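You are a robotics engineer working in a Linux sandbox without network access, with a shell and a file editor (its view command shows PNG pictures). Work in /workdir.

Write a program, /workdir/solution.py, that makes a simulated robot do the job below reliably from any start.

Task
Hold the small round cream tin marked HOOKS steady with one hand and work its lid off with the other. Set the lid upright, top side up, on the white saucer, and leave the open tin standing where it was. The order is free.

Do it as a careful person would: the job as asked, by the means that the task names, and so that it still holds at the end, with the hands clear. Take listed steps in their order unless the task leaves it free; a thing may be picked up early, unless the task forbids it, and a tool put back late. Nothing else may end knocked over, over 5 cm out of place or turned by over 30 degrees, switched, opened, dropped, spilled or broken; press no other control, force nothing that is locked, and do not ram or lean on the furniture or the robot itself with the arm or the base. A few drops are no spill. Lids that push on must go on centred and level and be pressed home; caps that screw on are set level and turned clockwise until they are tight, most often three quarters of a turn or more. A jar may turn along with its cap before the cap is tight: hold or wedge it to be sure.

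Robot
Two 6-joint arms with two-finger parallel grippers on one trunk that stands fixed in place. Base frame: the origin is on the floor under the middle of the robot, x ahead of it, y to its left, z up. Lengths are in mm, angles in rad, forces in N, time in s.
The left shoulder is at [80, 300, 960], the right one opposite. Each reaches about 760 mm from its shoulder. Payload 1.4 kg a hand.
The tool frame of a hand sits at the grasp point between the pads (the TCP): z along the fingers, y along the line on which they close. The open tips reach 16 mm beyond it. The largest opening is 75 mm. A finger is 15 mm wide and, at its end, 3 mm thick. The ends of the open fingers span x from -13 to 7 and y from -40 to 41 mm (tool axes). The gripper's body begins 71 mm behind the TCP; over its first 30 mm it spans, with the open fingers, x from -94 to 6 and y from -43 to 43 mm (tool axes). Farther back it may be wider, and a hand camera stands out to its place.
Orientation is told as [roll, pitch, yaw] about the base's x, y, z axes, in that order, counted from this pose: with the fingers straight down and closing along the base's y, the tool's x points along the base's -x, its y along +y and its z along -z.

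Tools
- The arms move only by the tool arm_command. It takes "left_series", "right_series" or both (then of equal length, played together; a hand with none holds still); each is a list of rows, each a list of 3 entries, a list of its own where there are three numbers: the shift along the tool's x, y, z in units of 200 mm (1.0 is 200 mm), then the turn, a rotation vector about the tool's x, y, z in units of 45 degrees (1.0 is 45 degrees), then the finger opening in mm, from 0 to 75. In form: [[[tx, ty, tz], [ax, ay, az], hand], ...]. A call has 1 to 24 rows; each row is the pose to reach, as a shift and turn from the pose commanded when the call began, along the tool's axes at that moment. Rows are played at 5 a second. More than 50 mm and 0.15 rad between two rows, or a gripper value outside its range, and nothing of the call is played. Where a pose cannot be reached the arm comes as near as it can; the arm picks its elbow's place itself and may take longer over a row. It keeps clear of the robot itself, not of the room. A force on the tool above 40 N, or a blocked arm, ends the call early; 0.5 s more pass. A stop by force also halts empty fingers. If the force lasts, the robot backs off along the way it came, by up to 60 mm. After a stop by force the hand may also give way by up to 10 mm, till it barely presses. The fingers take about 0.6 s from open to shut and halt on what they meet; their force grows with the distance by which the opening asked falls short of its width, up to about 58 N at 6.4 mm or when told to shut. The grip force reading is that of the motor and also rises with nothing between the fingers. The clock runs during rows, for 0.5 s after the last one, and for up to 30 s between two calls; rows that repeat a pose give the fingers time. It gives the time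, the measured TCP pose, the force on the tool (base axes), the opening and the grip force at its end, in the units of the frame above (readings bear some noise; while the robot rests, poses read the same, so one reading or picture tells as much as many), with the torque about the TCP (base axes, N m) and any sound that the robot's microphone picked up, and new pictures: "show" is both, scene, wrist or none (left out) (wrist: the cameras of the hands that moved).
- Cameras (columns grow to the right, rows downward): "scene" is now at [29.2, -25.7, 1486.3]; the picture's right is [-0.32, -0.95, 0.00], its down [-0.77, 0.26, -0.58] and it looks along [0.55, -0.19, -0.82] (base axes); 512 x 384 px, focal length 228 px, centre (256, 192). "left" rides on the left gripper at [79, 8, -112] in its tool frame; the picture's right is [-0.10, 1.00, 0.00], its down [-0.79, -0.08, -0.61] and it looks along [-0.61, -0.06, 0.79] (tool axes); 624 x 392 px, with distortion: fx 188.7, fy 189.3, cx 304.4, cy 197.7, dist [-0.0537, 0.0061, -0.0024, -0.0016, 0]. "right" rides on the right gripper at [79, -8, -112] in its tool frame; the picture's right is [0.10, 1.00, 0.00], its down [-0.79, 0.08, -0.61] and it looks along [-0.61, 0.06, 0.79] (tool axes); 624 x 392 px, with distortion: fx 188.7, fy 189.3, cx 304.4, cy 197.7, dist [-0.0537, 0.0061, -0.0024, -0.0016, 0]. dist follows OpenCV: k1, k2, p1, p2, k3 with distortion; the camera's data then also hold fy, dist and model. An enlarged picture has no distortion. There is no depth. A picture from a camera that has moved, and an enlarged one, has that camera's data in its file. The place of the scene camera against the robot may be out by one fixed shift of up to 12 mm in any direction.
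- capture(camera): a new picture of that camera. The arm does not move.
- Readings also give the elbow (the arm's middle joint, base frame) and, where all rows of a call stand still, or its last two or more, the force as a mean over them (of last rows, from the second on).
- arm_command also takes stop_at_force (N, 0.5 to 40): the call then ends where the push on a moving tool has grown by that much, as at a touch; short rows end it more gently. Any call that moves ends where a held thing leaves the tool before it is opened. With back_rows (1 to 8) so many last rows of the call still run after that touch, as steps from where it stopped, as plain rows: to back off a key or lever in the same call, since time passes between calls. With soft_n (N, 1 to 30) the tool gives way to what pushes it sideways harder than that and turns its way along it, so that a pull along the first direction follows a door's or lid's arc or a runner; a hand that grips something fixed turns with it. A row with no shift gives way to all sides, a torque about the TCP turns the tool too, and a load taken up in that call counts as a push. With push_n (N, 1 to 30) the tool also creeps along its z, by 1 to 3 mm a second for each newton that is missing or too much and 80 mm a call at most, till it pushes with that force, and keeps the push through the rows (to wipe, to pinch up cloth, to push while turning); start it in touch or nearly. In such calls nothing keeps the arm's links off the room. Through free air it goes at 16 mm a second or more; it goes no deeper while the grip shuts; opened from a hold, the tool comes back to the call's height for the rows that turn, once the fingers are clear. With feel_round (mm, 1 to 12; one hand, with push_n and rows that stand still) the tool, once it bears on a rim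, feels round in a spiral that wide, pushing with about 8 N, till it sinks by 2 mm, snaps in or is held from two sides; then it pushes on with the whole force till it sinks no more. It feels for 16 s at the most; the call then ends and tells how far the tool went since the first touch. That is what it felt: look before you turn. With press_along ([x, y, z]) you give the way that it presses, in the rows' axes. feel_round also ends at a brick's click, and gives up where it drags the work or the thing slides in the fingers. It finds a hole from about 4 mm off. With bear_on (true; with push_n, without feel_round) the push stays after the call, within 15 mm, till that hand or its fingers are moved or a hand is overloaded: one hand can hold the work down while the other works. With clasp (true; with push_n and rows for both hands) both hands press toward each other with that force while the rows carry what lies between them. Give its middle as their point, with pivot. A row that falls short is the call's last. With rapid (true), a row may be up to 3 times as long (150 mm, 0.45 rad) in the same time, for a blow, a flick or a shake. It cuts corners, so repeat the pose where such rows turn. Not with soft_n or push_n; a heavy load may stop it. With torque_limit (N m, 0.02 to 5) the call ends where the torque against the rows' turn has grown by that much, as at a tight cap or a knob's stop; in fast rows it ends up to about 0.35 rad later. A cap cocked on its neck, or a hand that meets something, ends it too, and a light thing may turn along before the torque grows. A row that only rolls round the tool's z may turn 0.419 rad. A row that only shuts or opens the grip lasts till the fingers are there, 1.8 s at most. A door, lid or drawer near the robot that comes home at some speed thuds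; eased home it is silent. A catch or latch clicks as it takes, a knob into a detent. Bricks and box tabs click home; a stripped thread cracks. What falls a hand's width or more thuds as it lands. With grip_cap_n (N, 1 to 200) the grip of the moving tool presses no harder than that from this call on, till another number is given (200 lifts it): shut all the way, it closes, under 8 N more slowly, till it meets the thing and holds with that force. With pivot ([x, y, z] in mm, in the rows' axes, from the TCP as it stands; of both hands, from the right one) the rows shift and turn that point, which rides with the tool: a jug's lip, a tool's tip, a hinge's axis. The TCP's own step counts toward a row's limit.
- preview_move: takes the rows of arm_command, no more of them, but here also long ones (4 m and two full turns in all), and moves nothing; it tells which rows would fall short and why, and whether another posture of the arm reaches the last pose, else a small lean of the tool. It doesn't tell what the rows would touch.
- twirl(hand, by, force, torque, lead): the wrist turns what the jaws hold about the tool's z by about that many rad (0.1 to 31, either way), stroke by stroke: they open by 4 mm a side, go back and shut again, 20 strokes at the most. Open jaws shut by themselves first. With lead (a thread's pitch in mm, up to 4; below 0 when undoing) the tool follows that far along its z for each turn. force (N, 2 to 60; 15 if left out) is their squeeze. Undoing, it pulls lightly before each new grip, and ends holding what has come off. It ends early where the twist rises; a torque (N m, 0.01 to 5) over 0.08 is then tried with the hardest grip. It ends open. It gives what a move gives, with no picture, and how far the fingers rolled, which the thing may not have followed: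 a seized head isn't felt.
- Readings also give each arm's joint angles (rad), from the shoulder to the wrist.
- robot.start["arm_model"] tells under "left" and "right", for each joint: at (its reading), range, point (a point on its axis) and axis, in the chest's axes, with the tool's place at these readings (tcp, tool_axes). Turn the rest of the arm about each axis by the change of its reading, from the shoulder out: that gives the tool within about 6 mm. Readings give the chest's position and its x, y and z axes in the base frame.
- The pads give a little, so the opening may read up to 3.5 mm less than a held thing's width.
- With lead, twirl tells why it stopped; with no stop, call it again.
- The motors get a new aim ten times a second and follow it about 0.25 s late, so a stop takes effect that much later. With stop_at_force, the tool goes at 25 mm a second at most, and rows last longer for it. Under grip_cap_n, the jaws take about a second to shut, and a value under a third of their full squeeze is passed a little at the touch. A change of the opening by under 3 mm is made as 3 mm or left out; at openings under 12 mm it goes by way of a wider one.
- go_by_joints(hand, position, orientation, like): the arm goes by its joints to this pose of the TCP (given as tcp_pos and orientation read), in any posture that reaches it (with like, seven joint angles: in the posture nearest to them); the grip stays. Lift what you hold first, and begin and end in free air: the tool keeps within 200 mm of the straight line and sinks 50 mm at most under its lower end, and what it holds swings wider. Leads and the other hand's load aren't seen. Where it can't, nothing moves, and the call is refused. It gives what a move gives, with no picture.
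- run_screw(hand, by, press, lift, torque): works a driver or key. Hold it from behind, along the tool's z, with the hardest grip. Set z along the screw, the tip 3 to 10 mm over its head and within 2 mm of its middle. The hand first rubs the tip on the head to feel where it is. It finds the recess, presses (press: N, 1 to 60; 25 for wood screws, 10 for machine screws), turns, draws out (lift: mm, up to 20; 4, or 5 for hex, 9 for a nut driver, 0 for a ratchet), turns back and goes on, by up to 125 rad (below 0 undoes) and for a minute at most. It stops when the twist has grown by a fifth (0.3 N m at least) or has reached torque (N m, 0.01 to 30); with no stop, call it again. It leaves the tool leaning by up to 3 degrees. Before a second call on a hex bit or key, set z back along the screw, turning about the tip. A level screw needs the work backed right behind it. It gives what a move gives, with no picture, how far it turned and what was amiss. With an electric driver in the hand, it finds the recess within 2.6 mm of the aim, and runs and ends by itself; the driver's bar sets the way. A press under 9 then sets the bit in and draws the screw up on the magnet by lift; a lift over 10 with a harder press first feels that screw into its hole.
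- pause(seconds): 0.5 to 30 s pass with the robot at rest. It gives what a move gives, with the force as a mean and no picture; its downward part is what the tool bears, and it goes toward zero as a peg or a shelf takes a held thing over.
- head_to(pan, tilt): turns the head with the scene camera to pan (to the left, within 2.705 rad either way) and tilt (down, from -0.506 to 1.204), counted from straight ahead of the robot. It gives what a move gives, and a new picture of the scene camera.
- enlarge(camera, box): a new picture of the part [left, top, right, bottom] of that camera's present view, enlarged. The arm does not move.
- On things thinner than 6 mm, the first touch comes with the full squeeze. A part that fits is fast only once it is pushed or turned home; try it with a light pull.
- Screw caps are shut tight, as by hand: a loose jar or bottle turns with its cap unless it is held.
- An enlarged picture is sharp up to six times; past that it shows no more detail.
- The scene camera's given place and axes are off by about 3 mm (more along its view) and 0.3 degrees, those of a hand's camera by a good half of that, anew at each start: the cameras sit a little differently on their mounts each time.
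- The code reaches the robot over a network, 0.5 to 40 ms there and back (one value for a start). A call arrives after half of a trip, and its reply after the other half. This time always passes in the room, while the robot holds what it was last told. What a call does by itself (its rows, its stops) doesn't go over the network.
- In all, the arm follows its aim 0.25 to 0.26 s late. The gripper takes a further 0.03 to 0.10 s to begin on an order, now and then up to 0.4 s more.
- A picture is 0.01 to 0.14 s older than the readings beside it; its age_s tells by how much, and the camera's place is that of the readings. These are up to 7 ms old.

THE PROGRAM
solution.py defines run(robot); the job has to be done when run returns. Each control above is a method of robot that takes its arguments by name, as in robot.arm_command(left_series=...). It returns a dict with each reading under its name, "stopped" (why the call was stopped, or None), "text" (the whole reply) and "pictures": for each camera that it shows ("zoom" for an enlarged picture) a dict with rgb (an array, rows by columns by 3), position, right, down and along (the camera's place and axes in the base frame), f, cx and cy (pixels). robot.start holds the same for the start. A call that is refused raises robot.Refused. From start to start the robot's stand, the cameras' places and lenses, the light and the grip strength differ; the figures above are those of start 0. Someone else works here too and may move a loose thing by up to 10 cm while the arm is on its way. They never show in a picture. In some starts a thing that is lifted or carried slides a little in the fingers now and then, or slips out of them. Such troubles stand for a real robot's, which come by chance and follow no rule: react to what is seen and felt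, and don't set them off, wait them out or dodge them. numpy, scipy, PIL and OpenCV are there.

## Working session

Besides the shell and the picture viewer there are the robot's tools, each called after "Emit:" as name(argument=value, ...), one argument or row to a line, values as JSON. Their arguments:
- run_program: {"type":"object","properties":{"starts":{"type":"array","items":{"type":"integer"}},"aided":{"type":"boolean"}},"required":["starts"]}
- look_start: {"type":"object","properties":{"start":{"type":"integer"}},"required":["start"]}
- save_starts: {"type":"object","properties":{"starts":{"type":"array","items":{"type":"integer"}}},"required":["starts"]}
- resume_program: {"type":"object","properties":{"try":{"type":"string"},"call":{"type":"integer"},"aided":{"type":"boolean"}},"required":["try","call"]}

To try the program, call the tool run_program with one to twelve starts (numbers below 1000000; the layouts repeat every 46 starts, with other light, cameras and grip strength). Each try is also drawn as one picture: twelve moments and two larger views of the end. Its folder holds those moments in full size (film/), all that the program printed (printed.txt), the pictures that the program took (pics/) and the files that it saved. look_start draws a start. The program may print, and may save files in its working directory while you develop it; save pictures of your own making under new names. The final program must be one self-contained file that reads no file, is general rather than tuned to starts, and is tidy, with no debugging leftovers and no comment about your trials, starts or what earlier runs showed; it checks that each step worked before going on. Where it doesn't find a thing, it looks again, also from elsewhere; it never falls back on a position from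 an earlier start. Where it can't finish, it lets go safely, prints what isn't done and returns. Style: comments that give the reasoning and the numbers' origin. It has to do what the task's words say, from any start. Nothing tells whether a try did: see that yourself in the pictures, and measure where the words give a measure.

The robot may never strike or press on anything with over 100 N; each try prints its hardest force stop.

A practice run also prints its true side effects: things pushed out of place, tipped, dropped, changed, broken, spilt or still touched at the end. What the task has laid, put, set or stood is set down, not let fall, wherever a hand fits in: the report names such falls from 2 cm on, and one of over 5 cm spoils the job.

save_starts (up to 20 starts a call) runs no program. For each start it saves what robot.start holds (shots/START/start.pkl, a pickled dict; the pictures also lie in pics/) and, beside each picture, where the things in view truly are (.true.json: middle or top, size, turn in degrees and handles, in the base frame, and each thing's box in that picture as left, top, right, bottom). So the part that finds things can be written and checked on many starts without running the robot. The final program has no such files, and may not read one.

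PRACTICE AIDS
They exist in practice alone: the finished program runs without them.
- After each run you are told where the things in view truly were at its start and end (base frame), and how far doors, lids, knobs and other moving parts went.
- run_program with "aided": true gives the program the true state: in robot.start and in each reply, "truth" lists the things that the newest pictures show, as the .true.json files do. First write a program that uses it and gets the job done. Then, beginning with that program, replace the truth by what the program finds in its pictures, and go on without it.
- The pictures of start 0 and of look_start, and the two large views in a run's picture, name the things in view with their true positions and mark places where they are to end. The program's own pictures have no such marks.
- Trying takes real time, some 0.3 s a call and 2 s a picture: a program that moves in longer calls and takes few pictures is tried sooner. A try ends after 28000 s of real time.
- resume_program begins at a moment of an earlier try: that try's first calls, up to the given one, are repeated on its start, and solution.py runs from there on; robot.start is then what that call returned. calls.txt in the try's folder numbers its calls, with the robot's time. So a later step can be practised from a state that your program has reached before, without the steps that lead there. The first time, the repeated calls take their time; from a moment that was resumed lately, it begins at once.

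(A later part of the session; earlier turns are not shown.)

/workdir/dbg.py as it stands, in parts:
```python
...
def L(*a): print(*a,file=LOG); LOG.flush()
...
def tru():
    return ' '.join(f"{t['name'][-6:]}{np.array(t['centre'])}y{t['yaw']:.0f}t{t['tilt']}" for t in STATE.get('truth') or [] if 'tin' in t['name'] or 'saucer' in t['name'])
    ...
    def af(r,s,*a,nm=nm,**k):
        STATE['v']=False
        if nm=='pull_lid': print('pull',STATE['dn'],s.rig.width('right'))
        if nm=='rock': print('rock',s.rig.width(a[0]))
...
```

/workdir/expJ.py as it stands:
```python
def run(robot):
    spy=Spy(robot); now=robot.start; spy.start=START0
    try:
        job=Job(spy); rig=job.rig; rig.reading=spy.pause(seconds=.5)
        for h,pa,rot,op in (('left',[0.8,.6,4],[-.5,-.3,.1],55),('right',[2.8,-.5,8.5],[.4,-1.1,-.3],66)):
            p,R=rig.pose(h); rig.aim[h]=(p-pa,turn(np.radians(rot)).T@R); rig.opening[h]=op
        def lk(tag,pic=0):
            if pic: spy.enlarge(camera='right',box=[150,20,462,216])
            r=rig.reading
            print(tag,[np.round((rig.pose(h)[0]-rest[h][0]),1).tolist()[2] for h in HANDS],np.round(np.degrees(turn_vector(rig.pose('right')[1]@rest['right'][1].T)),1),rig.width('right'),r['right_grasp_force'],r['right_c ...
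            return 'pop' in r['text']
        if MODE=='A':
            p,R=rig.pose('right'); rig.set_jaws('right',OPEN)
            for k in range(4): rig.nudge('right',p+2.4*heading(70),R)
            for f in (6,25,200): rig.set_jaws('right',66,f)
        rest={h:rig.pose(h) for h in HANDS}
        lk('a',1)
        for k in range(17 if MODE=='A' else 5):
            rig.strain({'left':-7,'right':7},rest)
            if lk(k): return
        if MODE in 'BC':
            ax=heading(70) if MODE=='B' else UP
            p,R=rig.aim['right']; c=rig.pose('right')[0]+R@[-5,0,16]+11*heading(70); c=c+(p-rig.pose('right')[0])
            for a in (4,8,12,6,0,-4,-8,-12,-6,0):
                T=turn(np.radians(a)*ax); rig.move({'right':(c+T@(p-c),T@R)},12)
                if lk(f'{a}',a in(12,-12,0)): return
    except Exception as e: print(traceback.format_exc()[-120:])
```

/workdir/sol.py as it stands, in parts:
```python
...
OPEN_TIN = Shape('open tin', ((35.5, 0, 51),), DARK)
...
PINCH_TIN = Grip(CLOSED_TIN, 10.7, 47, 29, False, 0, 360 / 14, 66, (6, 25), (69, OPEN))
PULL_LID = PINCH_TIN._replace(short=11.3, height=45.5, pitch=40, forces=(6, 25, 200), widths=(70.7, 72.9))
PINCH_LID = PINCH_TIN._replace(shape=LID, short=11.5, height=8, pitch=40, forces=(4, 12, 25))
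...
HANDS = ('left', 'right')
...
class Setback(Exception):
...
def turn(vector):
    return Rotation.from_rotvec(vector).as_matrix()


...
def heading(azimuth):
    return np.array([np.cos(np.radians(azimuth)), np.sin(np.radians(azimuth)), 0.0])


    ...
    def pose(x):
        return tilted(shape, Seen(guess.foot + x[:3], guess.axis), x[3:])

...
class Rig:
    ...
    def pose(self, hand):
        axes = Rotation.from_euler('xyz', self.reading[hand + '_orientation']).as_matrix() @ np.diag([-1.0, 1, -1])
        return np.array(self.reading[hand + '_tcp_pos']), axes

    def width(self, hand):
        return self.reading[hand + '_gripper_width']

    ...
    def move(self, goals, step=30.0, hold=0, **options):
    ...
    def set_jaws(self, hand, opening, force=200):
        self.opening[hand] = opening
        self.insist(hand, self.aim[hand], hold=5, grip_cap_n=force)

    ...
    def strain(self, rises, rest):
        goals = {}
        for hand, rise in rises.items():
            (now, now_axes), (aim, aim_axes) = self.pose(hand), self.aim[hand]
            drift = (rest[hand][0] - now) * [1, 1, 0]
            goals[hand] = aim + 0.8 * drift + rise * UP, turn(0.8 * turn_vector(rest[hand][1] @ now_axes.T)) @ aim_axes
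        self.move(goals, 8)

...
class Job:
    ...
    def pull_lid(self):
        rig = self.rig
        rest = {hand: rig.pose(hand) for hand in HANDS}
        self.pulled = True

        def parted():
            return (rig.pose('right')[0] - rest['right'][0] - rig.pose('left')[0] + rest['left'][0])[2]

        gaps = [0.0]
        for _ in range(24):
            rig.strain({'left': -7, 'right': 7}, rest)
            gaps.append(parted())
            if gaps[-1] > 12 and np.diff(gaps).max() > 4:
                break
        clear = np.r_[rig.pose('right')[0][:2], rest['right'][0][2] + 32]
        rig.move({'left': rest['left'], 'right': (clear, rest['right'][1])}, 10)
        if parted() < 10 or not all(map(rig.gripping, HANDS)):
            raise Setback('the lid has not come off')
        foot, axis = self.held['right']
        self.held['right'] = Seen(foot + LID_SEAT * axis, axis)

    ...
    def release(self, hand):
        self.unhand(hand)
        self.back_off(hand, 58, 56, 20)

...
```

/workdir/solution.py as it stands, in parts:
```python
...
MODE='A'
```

```bash
cd /workdir && grep -v "None \['stops so" runs/035_start46/log.txt | grep -B2 "^PULL_LID" | grep look | sed -e 's/.*sc=//' -e 's/saucer.*//' ; grep -v "None \['stops so" runs/035_start46/log.txt | grep "label" | tr '\n' ' '; echo; grep -v "None \['stops so" runs/035_start46/log.txt | tail -n 45 | head -24| cut -c1-260 | sed -e 's/  */ /g'
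```

```text
0.66 s=10.7 side=1.2 h=44.1 th=40.0 roll=-0.3 w=72.0 | tin[531.  22. 886.]y-72t0 in lid[531.  22. 908.]y-72t0 
0.69 s=11.7 side=0.7 h=45.4 th=40.2 roll=0.2 w=71.5 | tin[536.  24. 886.]y-70t0 in lid[536.  24. 908.]y-72t0 
0.62 s=13.0 side=1.1 h=44.4 th=40.4 roll=-0.2 w=71.0 | tin[539.  18. 886.]y-72t0 in lid[539.  18. 908.]y-75t0 
0.65 s=11.2 side=1.0 h=45.6 th=40.2 roll=-0.4 w=72.1 | tin[543.  16. 886.]y-71t0 in lid[543.  16. 908.]y-76t0 
0.64 s=12.8 side=0.8 h=44.2 th=40.0 roll=0.0 w=71.0 | tin[547.  15. 886.]y-73t0 in lid[547.  15. 908.]y-77t0 
0.68 s=10.2 side=0.8 h=44.2 th=40.2 roll=-0.0 w=72.6 | tin[552.  13. 886.]y-71t0 in lid[552.  13. 908.]y-75t0 
  label -0.48336878081808266 26.11663121918192   label 18.4 69   label 19.9 69   label 17.9 69   label 19.4 69   label 16.9 69   label 19.4 69 
TAKE 488 438.7 [69]
 jump 490 r p=[520. -77.1 970.4] p-aim=[ 0.6 1.1 -3.6] rot=[-0. 0.5 0.1] F=[4. 0. 0.5] w=74.5 g=0.1
 look 491 right #94 CLOSED_TIN [555.7 12.5 853. ] ax[-1.1 1.2] q=0.79 sc=0.70 s=82.4 side=-0.9 h=109.9 th=39.5 roll=1.9 w=74.5 | tin[552. 13. 886.]y-71t0 in lid[552. 13. 908.]y-75t0 saucer[ 630. -200. 868.]y-90t0
 go 493 444.4 n=2 err=[0.2 0.1 0.9] [ 0.2 -0. 0. ] r p=[526.5 -57.6 933. ] p-aim=[ 1. -0.5 7.6] rot=[ 0.3 -0.8 -0. ] F=[ 0. -1.1 1.5] w=74.5 g=0.1
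 look 494 right #95 CLOSED_TIN [554. 15.1 853.1] ax[-0.6 1.7] q=0.85 sc=0.67 s=64.1 side=2.4 h=71.6 th=39.5 roll=-0.3 w=74.5 | tin[552. 13. 886.]y-71t0 in lid[552. 13. 908.]y-75t0 saucer[ 630. -200. 868.]y-90t0
 label 19.4 69
 go 496 446.8 n=2 err=[-1.4 -0.8 -0.2] [-0. 0. -0.] r p=[539.4 -26.6 910.4] p-aim=[-1.4 -2.1 2. ] rot=[ 0.2 -0. -0.1] F=[-11.1 -5.2 -1.6] w=74.5 g=0.1
 look 497 right #96 CLOSED_TIN [554.9 16. 854.8] ax[-0.8 1.6] q=0.85 sc=0.67 s=31.0 side=0.5 h=48.1 th=40.1 roll=0.1 w=74.5 | tin[552. 13. 886.]y-71t0 in lid[552. 13. 908.]y-75t0 saucer[ 630. -200. 868.]y-90t0
 look 500 right #97 CLOSED_TIN [554.9 15.7 855.3] ax[-0.9 1.6] q=0.81 sc=0.67 s=18.9 side=-1.9 h=42.1 th=40.5 roll=0.4 w=74.5 | tin[552. 13. 886.]y-71t0 in lid[552. 13. 908.]y-75t0 saucer[ 630. -200. 868.]y-90t0
 look 504 right #98 CLOSED_TIN [554.8 15.5 855.6] ax[-0.9 1.5] q=0.77 sc=0.70 s=10.1 side=0.6 h=44.2 th=40.2 roll=-0.0 w=74.5 | tin[552. 13. 886.]y-71t0 in lid[552. 13. 908.]y-75t0 saucer[ 630. -200. 868.]y-90t0
 CLOSE az=70.8 n=7 s=10.1 side=0.6 h=44.2 th=40.2 roll=-0.0 w=74.5
 jaws 505 (66, 6) r p=[546.4 -7.6 906.8] p-aim=[ 0.5 -1.5 5.1] rot=[ 0. -0.7 -0. ] F=[-1.7 -1.2 0. ] w=73.5 g=6.7
 jaws 506 (66, 25) r p=[546.4 -7.6 906.8] p-aim=[ 0.5 -1.5 5.1] rot=[ 0. -0.7 -0. ] F=[-1.1 -1.6 1.3] w=72.9 g=23.2
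 jaws 507 (66, 200) r p=[546.4 -7.5 906.8] p-aim=[ 0.5 -1.4 5.1] rot=[ 0. -0.7 -0. ] F=[-2.2 -0.7 1.3] w=72.6 g=55.1
 SQ right CLOSED_TIN 72.6 72.6
 look 508 right #99 CLOSED_TIN [554.8 15.6 855.6] ax[-0.9 1.6] q=0.75 sc=0.68 s=10.2 side=0.8 h=44.2 th=40.2 roll=-0.0 w=72.6 | tin[552. 13. 886.]y-71t0 in lid[552. 13. 908.]y-75t0 saucer[ 630. -200. 868.]y-90t0
 held right az=71 s=10.2 side=0.8 h=44.2 th=40.2 roll=-0.0 w=72.6
PULL_LID 508 456.5 []
 mv 509 l p=[559.2 28.2 875.2] p-aim=[0.4 0.3 7.8] rot=[ 0.1 -0.3 -0. ] F=[-14.4 3. 0.8] w=64.3 g=55.6 | r p=[546.6 -7.6 907. ] p-aim=[ 0.7 -1.5 -1.7] rot=[-0.1 -0.8 0.1] F=[-6.1 -2.8 -1.8] w=72.6 g=55.8
 mv 510 l p=[558.6 26.6 876.3] p-aim=[-0.1 -1. 15.9] rot=[-0.6 -0.2 0. ] F=[0.6 0.8 4.5] w=64.3 g=55.6 | r p=[546.5 -8.6 908.9] p-aim=[ 0.8 -2.6 -6.8] rot=[-0.7 -0.7 0.1] F=[-10.3 -3.7 -4. ] w=72.6 g=55.3
 mv 511 l p=[558.1 24.8 876.7] p-aim=[-1. -3.9 23.3] rot=[-1.8 -0.4 0.2] F=[-10.5 1.5 4. ] w=64.3 g=56.0 | r p=[546.4 -9.2 910.8] p-aim=[ 0.7 -4.1 -11.9] rot=[-1.7 -0.8 0.2] F=[-4.5 -2.9 -3.8] w=72.6 g=55.8
 mv 512 l p=[558.5 25.1 877.1] p-aim=[-1.4 -6. 30.7] rot=[-2.9 -0.1 0. ] F=[-1.8 0.7 6.1] w=64.3 g=55.9 | r p=[547. -10.5 912. ] p-aim=[ 1.3 -6.7 -17.7] rot=[-2.7 -0.4 -0.1] F=[ 1.3 0.9 -5.2] w=72.6 g=55.6
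 mv 513 l p=[559.1 26.3 876.4] p-aim=[-1.3 -7.1 37. ] rot=[-3.8 -0. 0.1] F=[-4.6 -0.1 8. ] w=64.3 g=55.8 | r p=[547. -10.5 912.2] p-aim=[ 1.8 -9.1 -24.5] rot=[-3.7 -0.2 -0.2] F=[-6.3 -2. -8. ] w=72.5 g=55.8
 !! 514 461.7 None ['heard: pop', 'stops so far: 1']
```

```bash
cd /workdir && python3 - <<'E'
s=open('expJ.py').read()
s=s.replace("        rest={h:rig.pose(h) for h in HANDS}\n","        if MODE=='D': rig.set_jaws('right',55,200)\n        rest={h:rig.pose(h) for h in HANDS}\n")
s=s.replace("17 if MODE=='A' else 5","5 if MODE in 'BC' else 12").replace("p+2.4*heading(70)","p+DEEP*heading(70)")
open('expJ.py','w').write(s)
E
(cat sol.py dbg.py res46.py expJ.py; echo "MODE='D'") > solution.py
```

```text
(no output)
```

Emit:
resume_program(
  try="035_start46",
  call=95,
  aided=true,
)

```text
start 46: the program ran to its end; ended at 99 s after 15 calls; force stops 0; side effects: tin is still touched; tin/cap is still touched; picture: runs/042_start46/film.png
truly, at the start (base frame, mm): tin middle [670.0, 0.0, 886.0], turned -90.0 degrees; pink-rimmed saucer middle [630.0, -200.0, 868.0], turned -90.0 degrees; marker pen middle [780.0, -310.0, 869.0], turned -82.0 degrees; tin lid middle [670.0, 0.0, 908.0], turned -90.0 degrees; contents card middle [805.0, -170.0, 860.0], turned -90.0 degrees; wrapped bundle middle [830.0, 350.0, 888.0], turned -80.0 degrees; rabbit figurine middle [809.0, 471.0, 910.0], turned 160.0 degrees
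truly, at the end (base frame, mm): tin middle [533.0, 20.0, 887.0], turned -72.0 degrees; tin lid middle [536.0, 48.0, 973.0], turned -71.0 degrees; pink-rimmed saucer middle [630.0, -200.0, 868.0], turned -90.0 degrees; rubber stamp middle [790.0, -20.0, 898.0], turned -90.0 degrees; small parcel middle [832.0, 160.0, 905.0], turned -90.0 degrees; contents card middle [805.0, -170.0, 860.0], turned -90.0 degrees; ink pad middle [875.0, -30.0, 866.0], turned -90.0 degrees; marker pen middle [780.0, -310.0, 869.0], turned -82.0 degrees; parcel scale tare key middle [960.0, 90.0, 895.0], slid to -0.0 (shut 0.0, open 3.0); wrapped bundle middle [830.0, 350.0, 888.0], turned -80.0 degrees
truly, parts that move: parcel scale tare key slides from 0 (shut) to 3 (open) mm: -0 at the start, -0 to -0 on the way, -0 at the end
a [0.0, 0.0] [0. 0. 0.] 71.8 57.6 1.7 1.4 tin[531.  22. 886.]y-72t0 in lid[531.  22. 908.]y-72t0 sau 
0 [-0.2, 0.3] [-0.4  0.2  0.1] 71.5 55.3 -2.2 2.5  
1 [-0.3, 2.3] [-1.   0.3  0. ] 71.2 54.1 -0.1 4.1  
2 [-0.6, 2.3] [-1.1  0.5 -0. ] 71.2 53.5 -4.0 6.1  
3 [-1.4, 2.3] [-1.1  0.5 -0.1] 71.2 53.1 -6.0 5.0  
4 [-1.6, 2.8] [-1.1  0.5 -0.1] 71.1 52.4 -5.4 7.7  
5 [-1.7, 2.9] [-1.1  0.5 -0.2] 71.0 51.9 -6.5 10.6  
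6 [-1.8, 4.0] [-1.1  0.5 -0.2] 71.0 52.3 -5.8 13.0  
7 [-2.1, 4.5] [-1.3  1.1 -0.4] 70.3 48.4 -10.4 12.9  
8 [-2.1, 5.5] [-1.1  1.2 -0.8] 69.8 56.7 -6.1 14.1  
9 [-2.2, 5.8] [-1.1  1.2 -0.8] 69.8 56.1 -9.4 15.5  
10 [-2.4, 6.3] [-1.   1.3 -0.7] 69.8 56.0 -12.4 18.8  
11 [-3.5, 61.9] [ 7.1 -3.6  2.5] 69.8 55.9 0.7 18.2  POP
```

```bash
cd /workdir && (cat sol.py dbg.py res46.py expJ.py; echo "MODE='A';DEEP=4.5") > solution.py
```

```text
(no output)
```

Emit:
resume_program(
  try="035_start46",
  call=95,
  aided=true,
)

```text
start 46: the program ran to its end; ended at 102 s after 16 calls; force stops 0; side effects: tin is still touched; tin/cap is still touched; picture: runs/043_start46/film.png
truly, at the start (base frame, mm): tin middle [670.0, 0.0, 886.0], turned -90.0 degrees; pink-rimmed saucer middle [630.0, -200.0, 868.0], turned -90.0 degrees; marker pen middle [780.0, -310.0, 869.0], turned -82.0 degrees; tin lid middle [670.0, 0.0, 908.0], turned -90.0 degrees; contents card middle [805.0, -170.0, 860.0], turned -90.0 degrees; wrapped bundle middle [830.0, 350.0, 888.0], turned -80.0 degrees; rabbit figurine middle [809.0, 471.0, 910.0], turned 160.0 degrees
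truly, at the end (base frame, mm): tin middle [533.0, 21.0, 887.0], turned -72.0 degrees; tin lid middle [533.0, 35.0, 943.0], turned -72.0 degrees; pink-rimmed saucer middle [630.0, -200.0, 868.0], turned -90.0 degrees; rubber stamp middle [790.0, -20.0, 898.0], turned -90.0 degrees; small parcel middle [832.0, 160.0, 905.0], turned -90.0 degrees; contents card middle [805.0, -170.0, 860.0], turned -90.0 degrees; ink pad middle [875.0, -30.0, 866.0], turned -90.0 degrees; marker pen middle [780.0, -310.0, 869.0], turned -82.0 degrees; parcel scale tare key middle [960.0, 90.0, 895.0], slid to -0.0 (shut 0.0, open 3.0); wrapped bundle middle [830.0, 350.0, 888.0], turned -80.0 degrees
truly, parts that move: parcel scale tare key slides from 0 (shut) to 3 (open) mm: -0 at the start, -0 to -0 on the way, -0 at the end
a [0.0, 0.0] [0. 0. 0.] 72.6 50.8 -0.1 0.7 tin[532.  23. 886.]y-72t0 in lid[532.  23. 908.]y-72t0 sau 
0 [-0.2, 0.7] [-0.1  0.1 -0.1] 72.3 49.2 -0.4 2.1  
1 [-0.3, 1.7] [-0.4 -0.1 -0. ] 72.1 48.5 -1.8 5.7  
2 [-0.3, 2.8] [-1.1  0.4  0. ] 71.7 46.3 -5.8 4.7  
3 [-0.4, 3.5] [-1.3  0.5 -0.1] 71.7 46.0 -6.5 6.7  
4 [-0.8, 3.9] [-1.4  0.6 -0.4] 71.5 45.6 -7.1 8.2  
5 [-2.1, 33.8] [ 3.  -1.1  0.5] 71.5 35.3 -2.5 10.7  POP
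```

```bash
cd /workdir && python3 - <<'E'
s=open('expJ.py').read()
s=s.replace("            rig.strain({'left':-7,'right':7},rest)\n","            p,R=rest['right']; rig.strain({'left':-7,'right':7},dict(rest,right=(p+FWD*min(k+1,3)*heading(70),turn(-np.radians(TILT*(k+1))*R[:,1])@R)))\n")
s+="\nTILT=0;FWD=0\n"
open('expJ.py','w').write(s)
E
(cat sol.py dbg.py res46.py expJ.py; echo "MODE='F';TILT=1.0") > solution.py
```

```text
(no output)
```

Emit:
resume_program(
  try="035_start46",
  call=95,
  aided=true,
)

```text
start 46: the program ran to its end; ended at 97 s after 14 calls; force stops 0; side effects: tin is still touched; tin/cap is still touched; picture: runs/044_start46/film.png
truly, at the start (base frame, mm): tin middle [670.0, 0.0, 886.0], turned -90.0 degrees; pink-rimmed saucer middle [630.0, -200.0, 868.0], turned -90.0 degrees; marker pen middle [780.0, -310.0, 869.0], turned -82.0 degrees; tin lid middle [670.0, 0.0, 908.0], turned -90.0 degrees; contents card middle [805.0, -170.0, 860.0], turned -90.0 degrees; wrapped bundle middle [830.0, 350.0, 888.0], turned -80.0 degrees; rabbit figurine middle [809.0, 471.0, 910.0], turned 160.0 degrees
truly, at the end (base frame, mm): tin middle [533.0, 20.0, 887.0], turned -72.0 degrees; tin lid middle [533.0, 21.0, 909.0], turned -75.0 degrees; pink-rimmed saucer middle [630.0, -200.0, 868.0], turned -90.0 degrees; rubber stamp middle [790.0, -20.0, 898.0], turned -90.0 degrees; small parcel middle [832.0, 160.0, 905.0], turned -90.0 degrees; contents card middle [805.0, -170.0, 860.0], turned -90.0 degrees; ink pad middle [875.0, -30.0, 866.0], turned -90.0 degrees; marker pen middle [780.0, -310.0, 869.0], turned -82.0 degrees; parcel scale tare key middle [960.0, 90.0, 895.0], slid to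 -0.0 (shut 0.0, open 3.0); wrapped bundle middle [830.0, 350.0, 888.0], turned -80.0 degrees
truly, parts that move: parcel scale tare key slides from 0 (shut) to 3 (open) mm: -0 at the start, -0 to -0 on the way, -0 at the end
a [0.0, 0.0] [0. 0. 0.] 72.0 44.4 1.9 0.2 tin[531.  22. 886.]y-72t0 in lid[531.  22. 908.]y-72t0 sau 
0 [-0.3, 0.3] [ 0.   0.  -0.1] 72.0 44.4 -1.6 3.1  
1 [-0.2, 1.0] [ 0.9 -0.3  0. ] 71.7 42.6 1.0 4.5  
2 [-0.7, 1.2] [ 1.5 -1.  -0.4] 71.5 42.2 -0.5 4.8  
3 [-1.0, 1.2] [ 2.2 -1.1 -0.2] 71.5 34.1 -2.1 6.0  
4 [-1.8, 1.7] [ 3.5 -0.9 -0. ] 70.5 28.9 -5.0 10.0  
5 [-2.0, 2.0] [ 4.2 -1.1 -0.6] 70.2 32.8 -3.8 10.9  
6 [-2.2, 1.9] [ 5.4 -1.3 -0.7] 70.0 31.4 -5.7 12.9  
7 [-2.3, 2.2] [ 6.3 -1.7 -0.5] 69.9 31.1 -6.0 14.4  
8 [-2.5, 2.3] [ 6.8 -1.7 -0.5] 69.9 30.4 -7.4 14.4  
9 [-2.8, 2.2] [ 8.1 -2.2 -0.9] 69.8 30.2 -7.7 15.8  
10 [-3.1, 2.6] [ 9.  -2.3 -1.1] 69.6 29.1 -7.3 16.2  
11 [-3.3, 2.6] [10.1 -2.7 -1.1] 69.5 28.4 -8.6 19.1
```

```bash
cd /workdir && (cat sol.py dbg.py res46.py expJ.py; echo "MODE='F';FWD=1.5") > solution.py
```

```text
(no output)
```

Emit:
resume_program(
  try="035_start46",
  call=95,
  aided=true,
)

```text
start 46: the program ran to its end; ended at 97 s after 14 calls; force stops 0; side effects: tin is still touched; tin/cap is still touched; picture: runs/045_start46/film.png
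truly, at the start (base frame, mm): tin middle [670.0, 0.0, 886.0], turned -90.0 degrees; pink-rimmed saucer middle [630.0, -200.0, 868.0], turned -90.0 degrees; marker pen middle [780.0, -310.0, 869.0], turned -82.0 degrees; tin lid middle [670.0, 0.0, 908.0], turned -90.0 degrees; contents card middle [805.0, -170.0, 860.0], turned -90.0 degrees; wrapped bundle middle [830.0, 350.0, 888.0], turned -80.0 degrees; rabbit figurine middle [809.0, 471.0, 910.0], turned 160.0 degrees
truly, at the end (base frame, mm): tin middle [533.0, 21.0, 887.0], turned -72.0 degrees; tin lid middle [533.0, 22.0, 909.0], turned -73.0 degrees; pink-rimmed saucer middle [630.0, -200.0, 868.0], turned -90.0 degrees; rubber stamp middle [790.0, -20.0, 898.0], turned -90.0 degrees; small parcel middle [832.0, 160.0, 905.0], turned -90.0 degrees; contents card middle [805.0, -170.0, 860.0], turned -90.0 degrees; ink pad middle [875.0, -30.0, 866.0], turned -90.0 degrees; marker pen middle [780.0, -310.0, 869.0], turned -82.0 degrees; parcel scale tare key middle [960.0, 90.0, 895.0], slid to -0.0 (shut 0.0, open 3.0); wrapped bundle middle [830.0, 350.0, 888.0], turned -80.0 degrees
truly, parts that move: parcel scale tare key slides from 0 (shut) to 3 (open) mm: -0 at the start, -0 to -0 on the way, -0 at the end
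a [0.0, 0.0] [0. 0. 0.] 72.0 44.4 1.9 0.2 tin[531.  22. 886.]y-72t0 in lid[531.  22. 908.]y-72t0 sau 
0 [-0.2, 0.3] [-0.2  0.1 -0.1] 71.8 43.3 -2.9 2.9  
1 [-0.1, 1.4] [-1.3  0.7  0.1] 71.5 41.6 -3.0 3.9  
2 [-0.2, 2.2] [-1.4  0.7  0.1] 71.5 35.4 -2.0 6.1  
3 [-1.0, 2.7] [-1.7  0.9 -0.1] 71.4 34.2 -1.5 8.0  
4 [-1.5, 2.7] [-1.7  0.9 -0.2] 71.4 33.9 -3.9 7.4  
5 [-1.6, 3.0] [-1.3  1.1 -0.8] 71.4 33.9 -2.8 10.5  
6 [-2.0, 3.2] [-1.4  1.  -0.7] 71.2 33.6 -3.9 12.1  
7 [-2.1, 3.7] [-1.1  0.9 -0.8] 71.2 33.7 -6.9 15.2  
8 [-2.6, 4.6] [-1.   0.9 -0.9] 71.2 32.9 -5.3 13.5  
9 [-2.7, 4.7] [-1.   1.1 -1.2] 71.2 33.4 -8.8 15.7  
10 [-2.9, 4.9] [-1.   1.1 -1.1] 71.2 33.6 -10.4 17.1  
11 [-3.1, 5.7] [-1.1  1.3 -0.9] 71.2 32.8 -12.0 19.3
```

```bash
cd /workdir && cat > slips.py <<'E'
import sys,re,glob
for d in sorted(glob.glob('runs/0*')):
    run=int(d[5:8])
    if run<int(sys.argv[1]) or run>int(sys.argv[2]): continue
    try: L=[l for l in open(d+'/log.txt').read().split('\n') if "None ['stops so far" not in l]
    except: continue
    top='';sub='';w=''
    for i,l in enumerate(L):
        if re.match('FETCH|OPEN_TIN|MOVE_LID|RETURN',l): top=l.split()[0]; n=0
        if l.startswith('CARRY_TO'): n+=1
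        if re.match('[A-Z]',l): sub=l.split()[0]
        m=re.findall(r' w=([\d.]+) g=([\d.]+)',l)
        if m: w=m[-1]
        if 'held thing left' in l and '!!' in l or 'has slipped' in l and 'carry_to' in l:
            nxt=[x for x in L[i:i+80] if ' scene ' in x and 'in lid' in x]
            t=re.findall(r'\| (.*) saucer',nxt[0])[0] if nxt and 'saucer' in nxt[0] else ''
            print(d[5:],top,sub,n,re.findall(r'row \d+',l)[:1],w,re.sub(' +',' ',t))
E
python3 slips.py 26 35; ls -d runs/02[6-9]* runs/03[0-5]* | cut -c6-8 | uniq -c | tr '\n' ' '
```

```text
      2 026       3 027       8 028       1 029       1 030       1 031      12 032       8 033       6 034      12 035 Traceback (most recent call last):
  File "/workdir/slips.py", line 17, in <module>
    print(d[5:],top,sub,n,re.findall(r'row \d+',l)[:1],w,re.sub(' +',' ',t))
                        ^
NameError: name 'n' is not defined
```

```bash
cd /workdir && sed -i "s/top='';sub='';w=''/top='';sub='';w='';n=0/" slips.py && python3 slips.py 10 35 | cut -c1-170
```

```text
019_start4  RES 0 ['row 1'] ('69.2', '10.9') 
019_start7  RES 0 ['row 2'] ('68.8', '9.8') 
020_start12  RES 0 ['row 4'] ('68.8', '5.2') 
021_start1 OPEN_TIN RELEASE 0 ['row 1'] ('75.0', '0.2') 
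021_start2 FETCH_TIN TAKE 0 ['row 4'] ('74.8', '0.0') 
021_start4 OPEN_TIN PULL_LID 0 ['row 1'] ('69.5', '18.8') 
021_start4 OPEN_TIN RELEASE 0 ['row 1'] ('69.5', '18.8') 
021_start5 OPEN_TIN LAY_LID 0 ['row 11'] ('73.2', '50.9') tin[551. 20. 886.]y-78t0
021_start5 MOVE_LID LOWER 0 ['row 1'] ('73.0', '54.1') 
021_start7 OPEN_TIN TAKE 0 ['row 4'] ('74.4', '0.1') 
022_start1  RES 0 ['row 5'] ('75.0', '0.1') 
022_start2  RES 0 ['row 1'] ('72.6', '15.8') 
022_start4  RES 0 ['row 5'] ('74.9', '0.1') 
023_start2 OPEN_TIN CARRY_TO 1 ['row 6'] ('73.7', '30.6') tin[536. 2. 886.]y-73t0
023_start5 FETCH_TIN TAKE 0 ['row 5'] ('75.0', '0.1') 
024_start13  PARK 0 ['row 5'] ('75.0', '0.1') 
024_start2  PARK 0 ['row 5'] ('75.0', '0.2') 
024_start2  RES 0 ['row 4'] ('75.0', '0.1') 
024_start2  RES 0 ['row 3'] ('75.0', '0.0') 
024_start2  RES 0 ['row 4'] ('75.0', '0.1') 
024_start4  RES 0 ['row 4'] ('74.9', '0.0') 
024_start4  RES 0 ['row 1'] ('72.2', '6.4') 
025_start14 FETCH_TIN TAKE 0 ['row 3'] ('75.0', '0.0') 
025_start14 FETCH_TIN TAKE 0 ['row 4'] ('75.0', '0.1') 
025_start14 FETCH_TIN TAKE 0 ['row 4'] ('75.0', '0.0') 
025_start2 FETCH_TIN TAKE 0 ['row 5'] ('75.0', '0.1') 
025_start2 MOVE_LID CARRY_TO 2 ['row 3'] ('73.0', '55.8') tin[541. 18. 886.]y-70t0
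025_start2 MOVE_LID TAKE 0 ['row 4'] ('75.0', '0.0') tin[541. 18. 886.]y-70t0
025_start5 FETCH_TIN TAKE 0 ['row 5'] ('75.0', '0.0') 
025_start5 FETCH_TIN TAKE 0 ['row 4'] ('75.0', '0.0') 
026_start2  RES 0 ['row 5'] ('75.0', '0.1') 
026_start2  RES 0 ['row 3'] ('75.0', '0.0') 
026_start2  RES 0 ['row 2'] ('75.0', '0.1') 
027_start4 OPEN_TIN RES 17 ['row 3'] ('73.0', '4.6') 
027_start4 OPEN_TIN CARRY_TO 25 ['row 1'] ('69.5', '0.1') 
027_start4 OPEN_TIN CARRY_TO 27 ['row 1'] ('71.4', '0.1') 
027_start5 OPEN_TIN CARRY_TO 8 ['row 5'] ('68.0', '52.4') tin[542. 17. 886.]y-74t0
027_start5 RETURN_TIN CARRY_TO 2 ['row 5'] ('64.5', '17.6') tin[561. 9. 886.]y-78t0
032_start23 OPEN_TIN ROCK 4 ['row 4'] ('68.6', '53.3') tin[533. 14. 886.]y-68t0
032_start27 RETURN_TIN CARRY_TO 2 ['row 5'] ('65.2', '24.2') tin[540. 7. 886.]y-91t0 in lid[ 638. -300. 875.]y-141t1
032_start32 OPEN_TIN CARRY_TO 1 ['row 6'] ('69.7', '49.0') tin[538. -56. 886.]y-73t0
034_start35 MOVE_LID TAKE 0 ['row 4'] ('75.1', '0.0') tin[526. 16. 886.]y-74t0
034_start36 MOVE_LID TAKE 0 ['row 4'] ('75.1', '0.1') tin[531. 17. 886.]y-72t0
034_start36 MOVE_LID TAKE 0 ['row 2'] ('69.9', '8.7') tin[531. 17. 886.]y-72t0
034_start36 MOVE_LID TAKE 0 ['row 2'] ('71.3', '7.6') 
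034_start39 MOVE_LID TAKE 0 ['row 2'] ('69.3', '7.9') tin[536. 18. 886.]y-74t0
034_start39 MOVE_LID CARRY_TO 2 ['row 6'] ('73.4', '20.6') tin[536. 18. 886.]y-74t0
034_start39 MOVE_LID TAKE 0 ['row 3'] ('72.2', '3.6') tin[536. 18. 886.]y-74t0
034_start40 MOVE_LID TAKE 0 ['row 2'] ('72.4', '8.0') tin[536. 8. 886.]y-70t0
034_start40 MOVE_LID TAKE 0 ['row 2'] ('70.7', '9.6') 
034_start40 MOVE_LID TAKE 0 ['row 4'] ('74.8', '0.0') 
034_start40 MOVE_LID TAKE 0 ['row 2'] ('69.2', '11.6') 
035_start46 OPEN_TIN PULL_LID 0 ['row 1'] ('69.1', '27.0') 
035_start46 OPEN_TIN PULL_LID 0 ['row 2'] ('69.0', '25.6') 
035_start46 OPEN_TIN PULL_LID 0 ['row 1'] ('69.0', '25.5') 
035_start46 OPEN_TIN PULL_LID 0 ['row 1'] ('69.1', '26.2') 
035_start46 OPEN_TIN CARRY_TO 1 ['row 6'] ('72.5', '55.8') 
035_start47 OPEN_TIN CARRY_TO 1 ['row 5'] ('69.6', '30.9') tin[535. 15. 886.]y-72t0
035_start48 RETURN_TIN CARRY_TO 2 ['row 12'] ('65.0', '21.6') tin[638. -37. 886.]y-86t0 in lid[ 627. -250. 874.]y-134t0
```

```bash
cd /workdir && ls runs/042_start46/film; python3 - <<'E'
import cv2,numpy as np
a=cv2.imread('runs/042_start46/film.png')[600:,640:]; b=cv2.imread('runs/043_start46/film.png')[600:,640:]
cv2.imwrite('pics/v.png',np.hstack([a,b]))
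E
```

```text
00_86s.png
01_86s.png
02_92s.png
03_92s.png
04_92s.png
05_92s.png
06_98s.png
07_98s.png
08_98s.png
09_98s.png
10_99s.png
11_99s.png
```

View /workdir/pics/v.png

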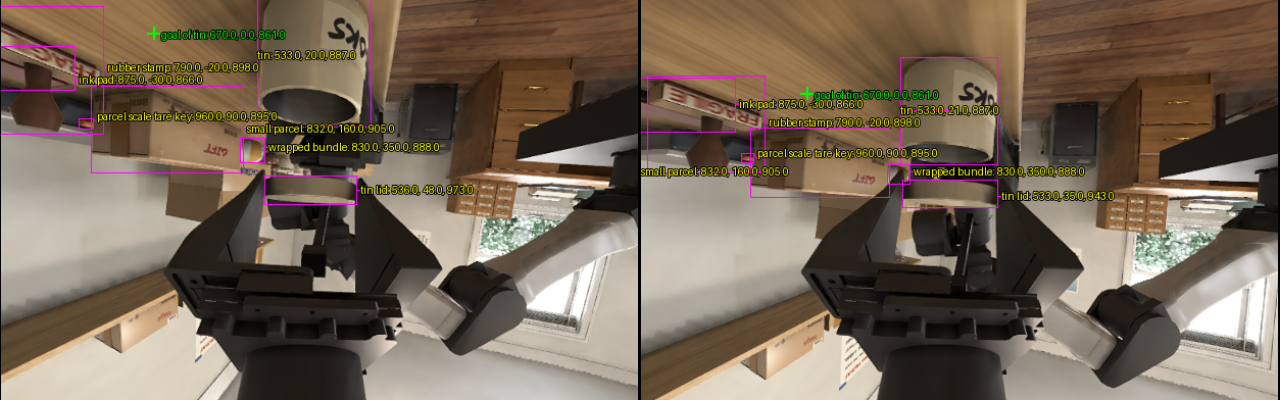

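```bash
cd /workdir && python3 - <<'E'
s=open('expJ.py').read()
s=s.replace("5 if MODE in 'BC' else 12","5 if MODE in 'BCT' else 12")
s=s.replace("        if MODE in 'BC':","""        if MODE=='T':
            rig.move({h:rig.pose(h) for h in HANDS},8); job.release('left'); lk('end',1)
        if MODE in 'BC':""")
open('expJ.py','w').write(s)
E
(cat sol.py dbg.py res46.py expJ.py; echo "MODE='T'") > solution.py
```

```text
(no output)
```

Emit:
resume_program(
  try="035_start46",
  call=95,
  aided=true,
)

```text
start 46: the program ran to its end; ended at 99 s after 13 calls; force stops 0; side effects: tin/cap is still touched; picture: runs/046_start46/film.png
truly, at the start (base frame, mm): tin middle [670.0, 0.0, 886.0], turned -90.0 degrees; pink-rimmed saucer middle [630.0, -200.0, 868.0], turned -90.0 degrees; marker pen middle [780.0, -310.0, 869.0], turned -82.0 degrees; tin lid middle [670.0, 0.0, 908.0], turned -90.0 degrees; contents card middle [805.0, -170.0, 860.0], turned -90.0 degrees; wrapped bundle middle [830.0, 350.0, 888.0], turned -80.0 degrees; rabbit figurine middle [809.0, 471.0, 910.0], turned 160.0 degrees
truly, at the end (base frame, mm): tin middle [531.0, 20.0, 886.0], turned -73.0 degrees; tin lid middle [530.0, 21.0, 909.0], turned -74.0 degrees; pink-rimmed saucer middle [630.0, -200.0, 868.0], turned -90.0 degrees; rubber stamp middle [790.0, -20.0, 898.0], turned -90.0 degrees; small parcel middle [832.0, 160.0, 905.0], turned -90.0 degrees; contents card middle [805.0, -170.0, 860.0], turned -90.0 degrees; ink pad middle [875.0, -30.0, 866.0], turned -90.0 degrees; wrapped bundle middle [830.0, 350.0, 888.0], turned -80.0 degrees; marker pen middle [780.0, -310.0, 869.0], turned -82.0 degrees; parcel scale tare key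 middle [960.0, 90.0, 895.0], slid to -0.0 (shut 0.0, open 3.0); rabbit figurine middle [809.0, 471.0, 910.0], turned 160.0 degrees
truly, parts that move: parcel scale tare key slides from 0 (shut) to 3 (open) mm: -0 at the start, -0 to -0 on the way, -0 at the end
a [0.0, 0.0] [0. 0. 0.] 72.0 44.4 1.9 0.2 tin[531.  22. 886.]y-72t0 in lid[531.  22. 908.]y-72t0 sau 
0 [-0.3, 0.1] [ 0.   0.  -0.1] 72.0 44.2 -0.9 3.6  
1 [-0.1, 1.9] [-1.1  0.5  0.2] 71.4 34.4 -2.2 4.7  
2 [-0.4, 2.2] [-1.3  0.6  0.1] 71.2 33.0 -4.1 5.2  
3 [-0.8, 2.3] [-1.3  0.6  0.1] 71.1 33.2 -5.5 8.4  
4 [-1.4, 3.5] [-1.4  1.1 -0.5] 70.3 32.0 -3.6 8.3  
end [67.5, 2.6] [-1.6  1.2 -0.6] 70.0 31.1 0.0 0.2 tin[531.  20. 886.]y-73t1 in lid[530.  21. 909.]y-74t1 sau
```

```bash
cd /workdir && (cat sol.py dbg.py res46.py expJ.py; echo "MODE='D';TILT=-1.0") > solution.py
```

```text
(no output)
```

Emit:
resume_program(
  try="035_start46",
  call=95,
  aided=true,
)

```text
start 46: the program ran to its end; ended at 93 s after 9 calls; force stops 0; side effects: tin is still touched; tin/cap is still touched; picture: runs/047_start46/film.png
truly, at the start (base frame, mm): tin middle [670.0, 0.0, 886.0], turned -90.0 degrees; pink-rimmed saucer middle [630.0, -200.0, 868.0], turned -90.0 degrees; marker pen middle [780.0, -310.0, 869.0], turned -82.0 degrees; tin lid middle [670.0, 0.0, 908.0], turned -90.0 degrees; contents card middle [805.0, -170.0, 860.0], turned -90.0 degrees; wrapped bundle middle [830.0, 350.0, 888.0], turned -80.0 degrees; rabbit figurine middle [809.0, 471.0, 910.0], turned 160.0 degrees
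truly, at the end (base frame, mm): tin middle [531.0, 19.0, 886.0], turned -72.0 degrees; tin lid middle [531.0, 21.0, 914.0], turned -73.0 degrees; pink-rimmed saucer middle [630.0, -200.0, 868.0], turned -90.0 degrees; rubber stamp middle [790.0, -20.0, 898.0], turned -90.0 degrees; small parcel middle [832.0, 160.0, 905.0], turned -90.0 degrees; contents card middle [805.0, -170.0, 860.0], turned -90.0 degrees; ink pad middle [875.0, -30.0, 866.0], turned -90.0 degrees; marker pen middle [780.0, -310.0, 869.0], turned -82.0 degrees; parcel scale tare key middle [960.0, 90.0, 895.0], slid to -0.0 (shut 0.0, open 3.0); wrapped bundle middle [830.0, 350.0, 888.0], turned -80.0 degrees
truly, parts that move: parcel scale tare key slides from 0 (shut) to 3 (open) mm: -0 at the start, -0 to -0 on the way, -0 at the end
a [0.0, 0.0] [0. 0. 0.] 71.8 57.6 1.7 1.4 tin[531.  22. 886.]y-72t0 in lid[531.  22. 908.]y-72t0 sau 
0 [-0.1, 0.6] [-0.9  0.5  0.1] 71.4 54.7 -2.1 2.6  
1 [0.4, 3.3] [-2.8  1.  -0.5] 71.2 53.3 -2.4 3.9  
2 [-0.4, 3.3] [-3.9  1.6 -0.3] 71.1 52.4 -4.2 6.0  
3 [-0.8, 3.9] [-4.8  2.2  0. ] 71.0 52.0 -4.9 7.1  
4 [-1.5, 4.2] [-5.7  2.5 -0.1] 71.0 50.9 -5.7 9.5  
5 [-2.0, 9.2] [-6.1  3.4 -0.9] 70.6 50.3 -2.6 9.0  POP
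```

```bash
cd /workdir && (cat sol.py dbg.py res46.py expJ.py; echo "MODE='F';TILT=-1.5;FWD=0.4") > solution.py
```

```text
(no output)
```

Emit:
resume_program(
  try="035_start46",
  call=95,
  aided=true,
)

```text
start 46: the program ran to its end; ended at 98 s after 14 calls; force stops 0; side effects: tin is still touched; tin/cap is still touched; picture: runs/048_start46/film.png
truly, at the start (base frame, mm): tin middle [670.0, 0.0, 886.0], turned -90.0 degrees; pink-rimmed saucer middle [630.0, -200.0, 868.0], turned -90.0 degrees; marker pen middle [780.0, -310.0, 869.0], turned -82.0 degrees; tin lid middle [670.0, 0.0, 908.0], turned -90.0 degrees; contents card middle [805.0, -170.0, 860.0], turned -90.0 degrees; wrapped bundle middle [830.0, 350.0, 888.0], turned -80.0 degrees; rabbit figurine middle [809.0, 471.0, 910.0], turned 160.0 degrees
truly, at the end (base frame, mm): tin middle [535.0, 20.0, 889.0], turned -72.0 degrees; tin lid middle [535.0, 21.0, 912.0], turned -74.0 degrees; pink-rimmed saucer middle [630.0, -200.0, 868.0], turned -90.0 degrees; rubber stamp middle [790.0, -20.0, 898.0], turned -90.0 degrees; small parcel middle [832.0, 160.0, 905.0], turned -90.0 degrees; contents card middle [805.0, -170.0, 860.0], turned -90.0 degrees; ink pad middle [875.0, -30.0, 866.0], turned -90.0 degrees; marker pen middle [780.0, -310.0, 869.0], turned -82.0 degrees; parcel scale tare key middle [960.0, 90.0, 895.0], slid to -0.0 (shut 0.0, open 3.0); wrapped bundle middle [830.0, 350.0, 888.0], turned -80.0 degrees
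truly, parts that move: parcel scale tare key slides from 0 (shut) to 3 (open) mm: -0 at the start, -0 to -0 on the way, -0 at the end
a [0.0, 0.0] [0. 0. 0.] 72.0 44.4 1.9 0.2 tin[531.  22. 886.]y-72t0 in lid[531.  22. 908.]y-72t0 sau 
0 [0.0, 1.1] [-1.3  0.6  0. ] 71.5 35.3 0.3 1.6  
1 [-0.3, 2.5] [-3.2  1.4 -0.2] 71.2 33.4 -3.9 3.1  
2 [-0.7, 3.5] [-5.   2.  -0.2] 71.1 32.5 -3.1 4.8  
3 [-0.9, 4.4] [-6.9  2.9 -0.1] 71.0 31.7 -6.2 8.3  
4 [-1.6, 5.4] [-7.9  3.5 -0.2] 71.0 31.8 -5.3 6.9  
5 [-1.8, 6.4] [-8.9  3.8 -0.6] 71.0 31.6 -6.7 10.1  
6 [-2.0, 7.6] [-10.4   5.2  -0.8] 70.0 30.5 -7.4 10.4  
7 [-2.2, 8.5] [-12.1   5.9  -1.1] 69.9 30.0 -10.9 11.8  
8 [-2.0, 10.3] [-13.2   6.   -1.2] 69.8 29.9 -10.4 14.7  
9 [-2.4, 11.4] [-14.8   6.5  -1.1] 69.8 29.0 -8.5 16.7  
10 [-1.7, 13.0] [-16.    6.9  -0.5] 69.6 28.4 -14.1 17.4  
11 [-1.2, 16.0] [-17.4   6.7  -0.6] 68.8 23.6 -15.3 18.4
```

```bash
cd /workdir && python3 - <<'E'
s=open('sol.py').read()
s=s.replace("PULL_LID = PINCH_TIN._replace(short=11.3, height=45.5, pitch=40, forces=(6, 25, 200), widths=(70.7, 72.9))","PULL_LID = PINCH_TIN._replace(short=11.3, height=45.5, pitch=40, shut=60, forces=(6, 25, 200), widths=(71, 72.9))")
old=s[s.index("        gaps = [0.0]\n"):s.index("        if parted() < 10")]
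new='''        position, axes = rest['right']
        gaps = [0.0]
        for step in range(16):
            prying = turn(np.radians(min(step, 6)) * axes[:, 1]) @ axes
            rig.strain({'left': -7, 'right': 7}, dict(rest, right=(position, prying)))
            gaps.append(parted())
            if 'pop' in rig.reading['text'] or (gaps[-1] > 12 and np.diff(gaps).max() > 4):
                break
        rig.opening['right'] = PINCH_LID.shut
        rig.move({'left': rest['left'], 'right': (np.r_[rig.pose('right')[0][:2], position[2] + 32], axes)}, 10)
'''
s=s.replace(old,new)
open('sol.py','w').write(s)
d=open('dbg.py').read()
d=d.replace("if nm=='pull_lid': print('pull',STATE['dn'],s.rig.width('right'))","if nm=='pull_lid': print('pull',STATE['dn'],s.rig.width('right'),s.rig.reading['right_grasp_force'])")
open('dbg.py','w').write(d)
E
cat > expK.py <<'E'
# stop after the pull, with the lid's true tilt
class Done(BaseException): pass
_pl=Job.pull_lid
def pl(s):
    _pl(s); s.rig.robot.enlarge(camera='right',box=[150,20,462,216]); print(tru()[:60]); raise Done
Job.pull_lid=pl
_r2=run
def run(robot):
    try: _r2(robot)
    except Done: pass
E
cat sol.py dbg.py expK.py > solution.py
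```

```text
(no output)
```

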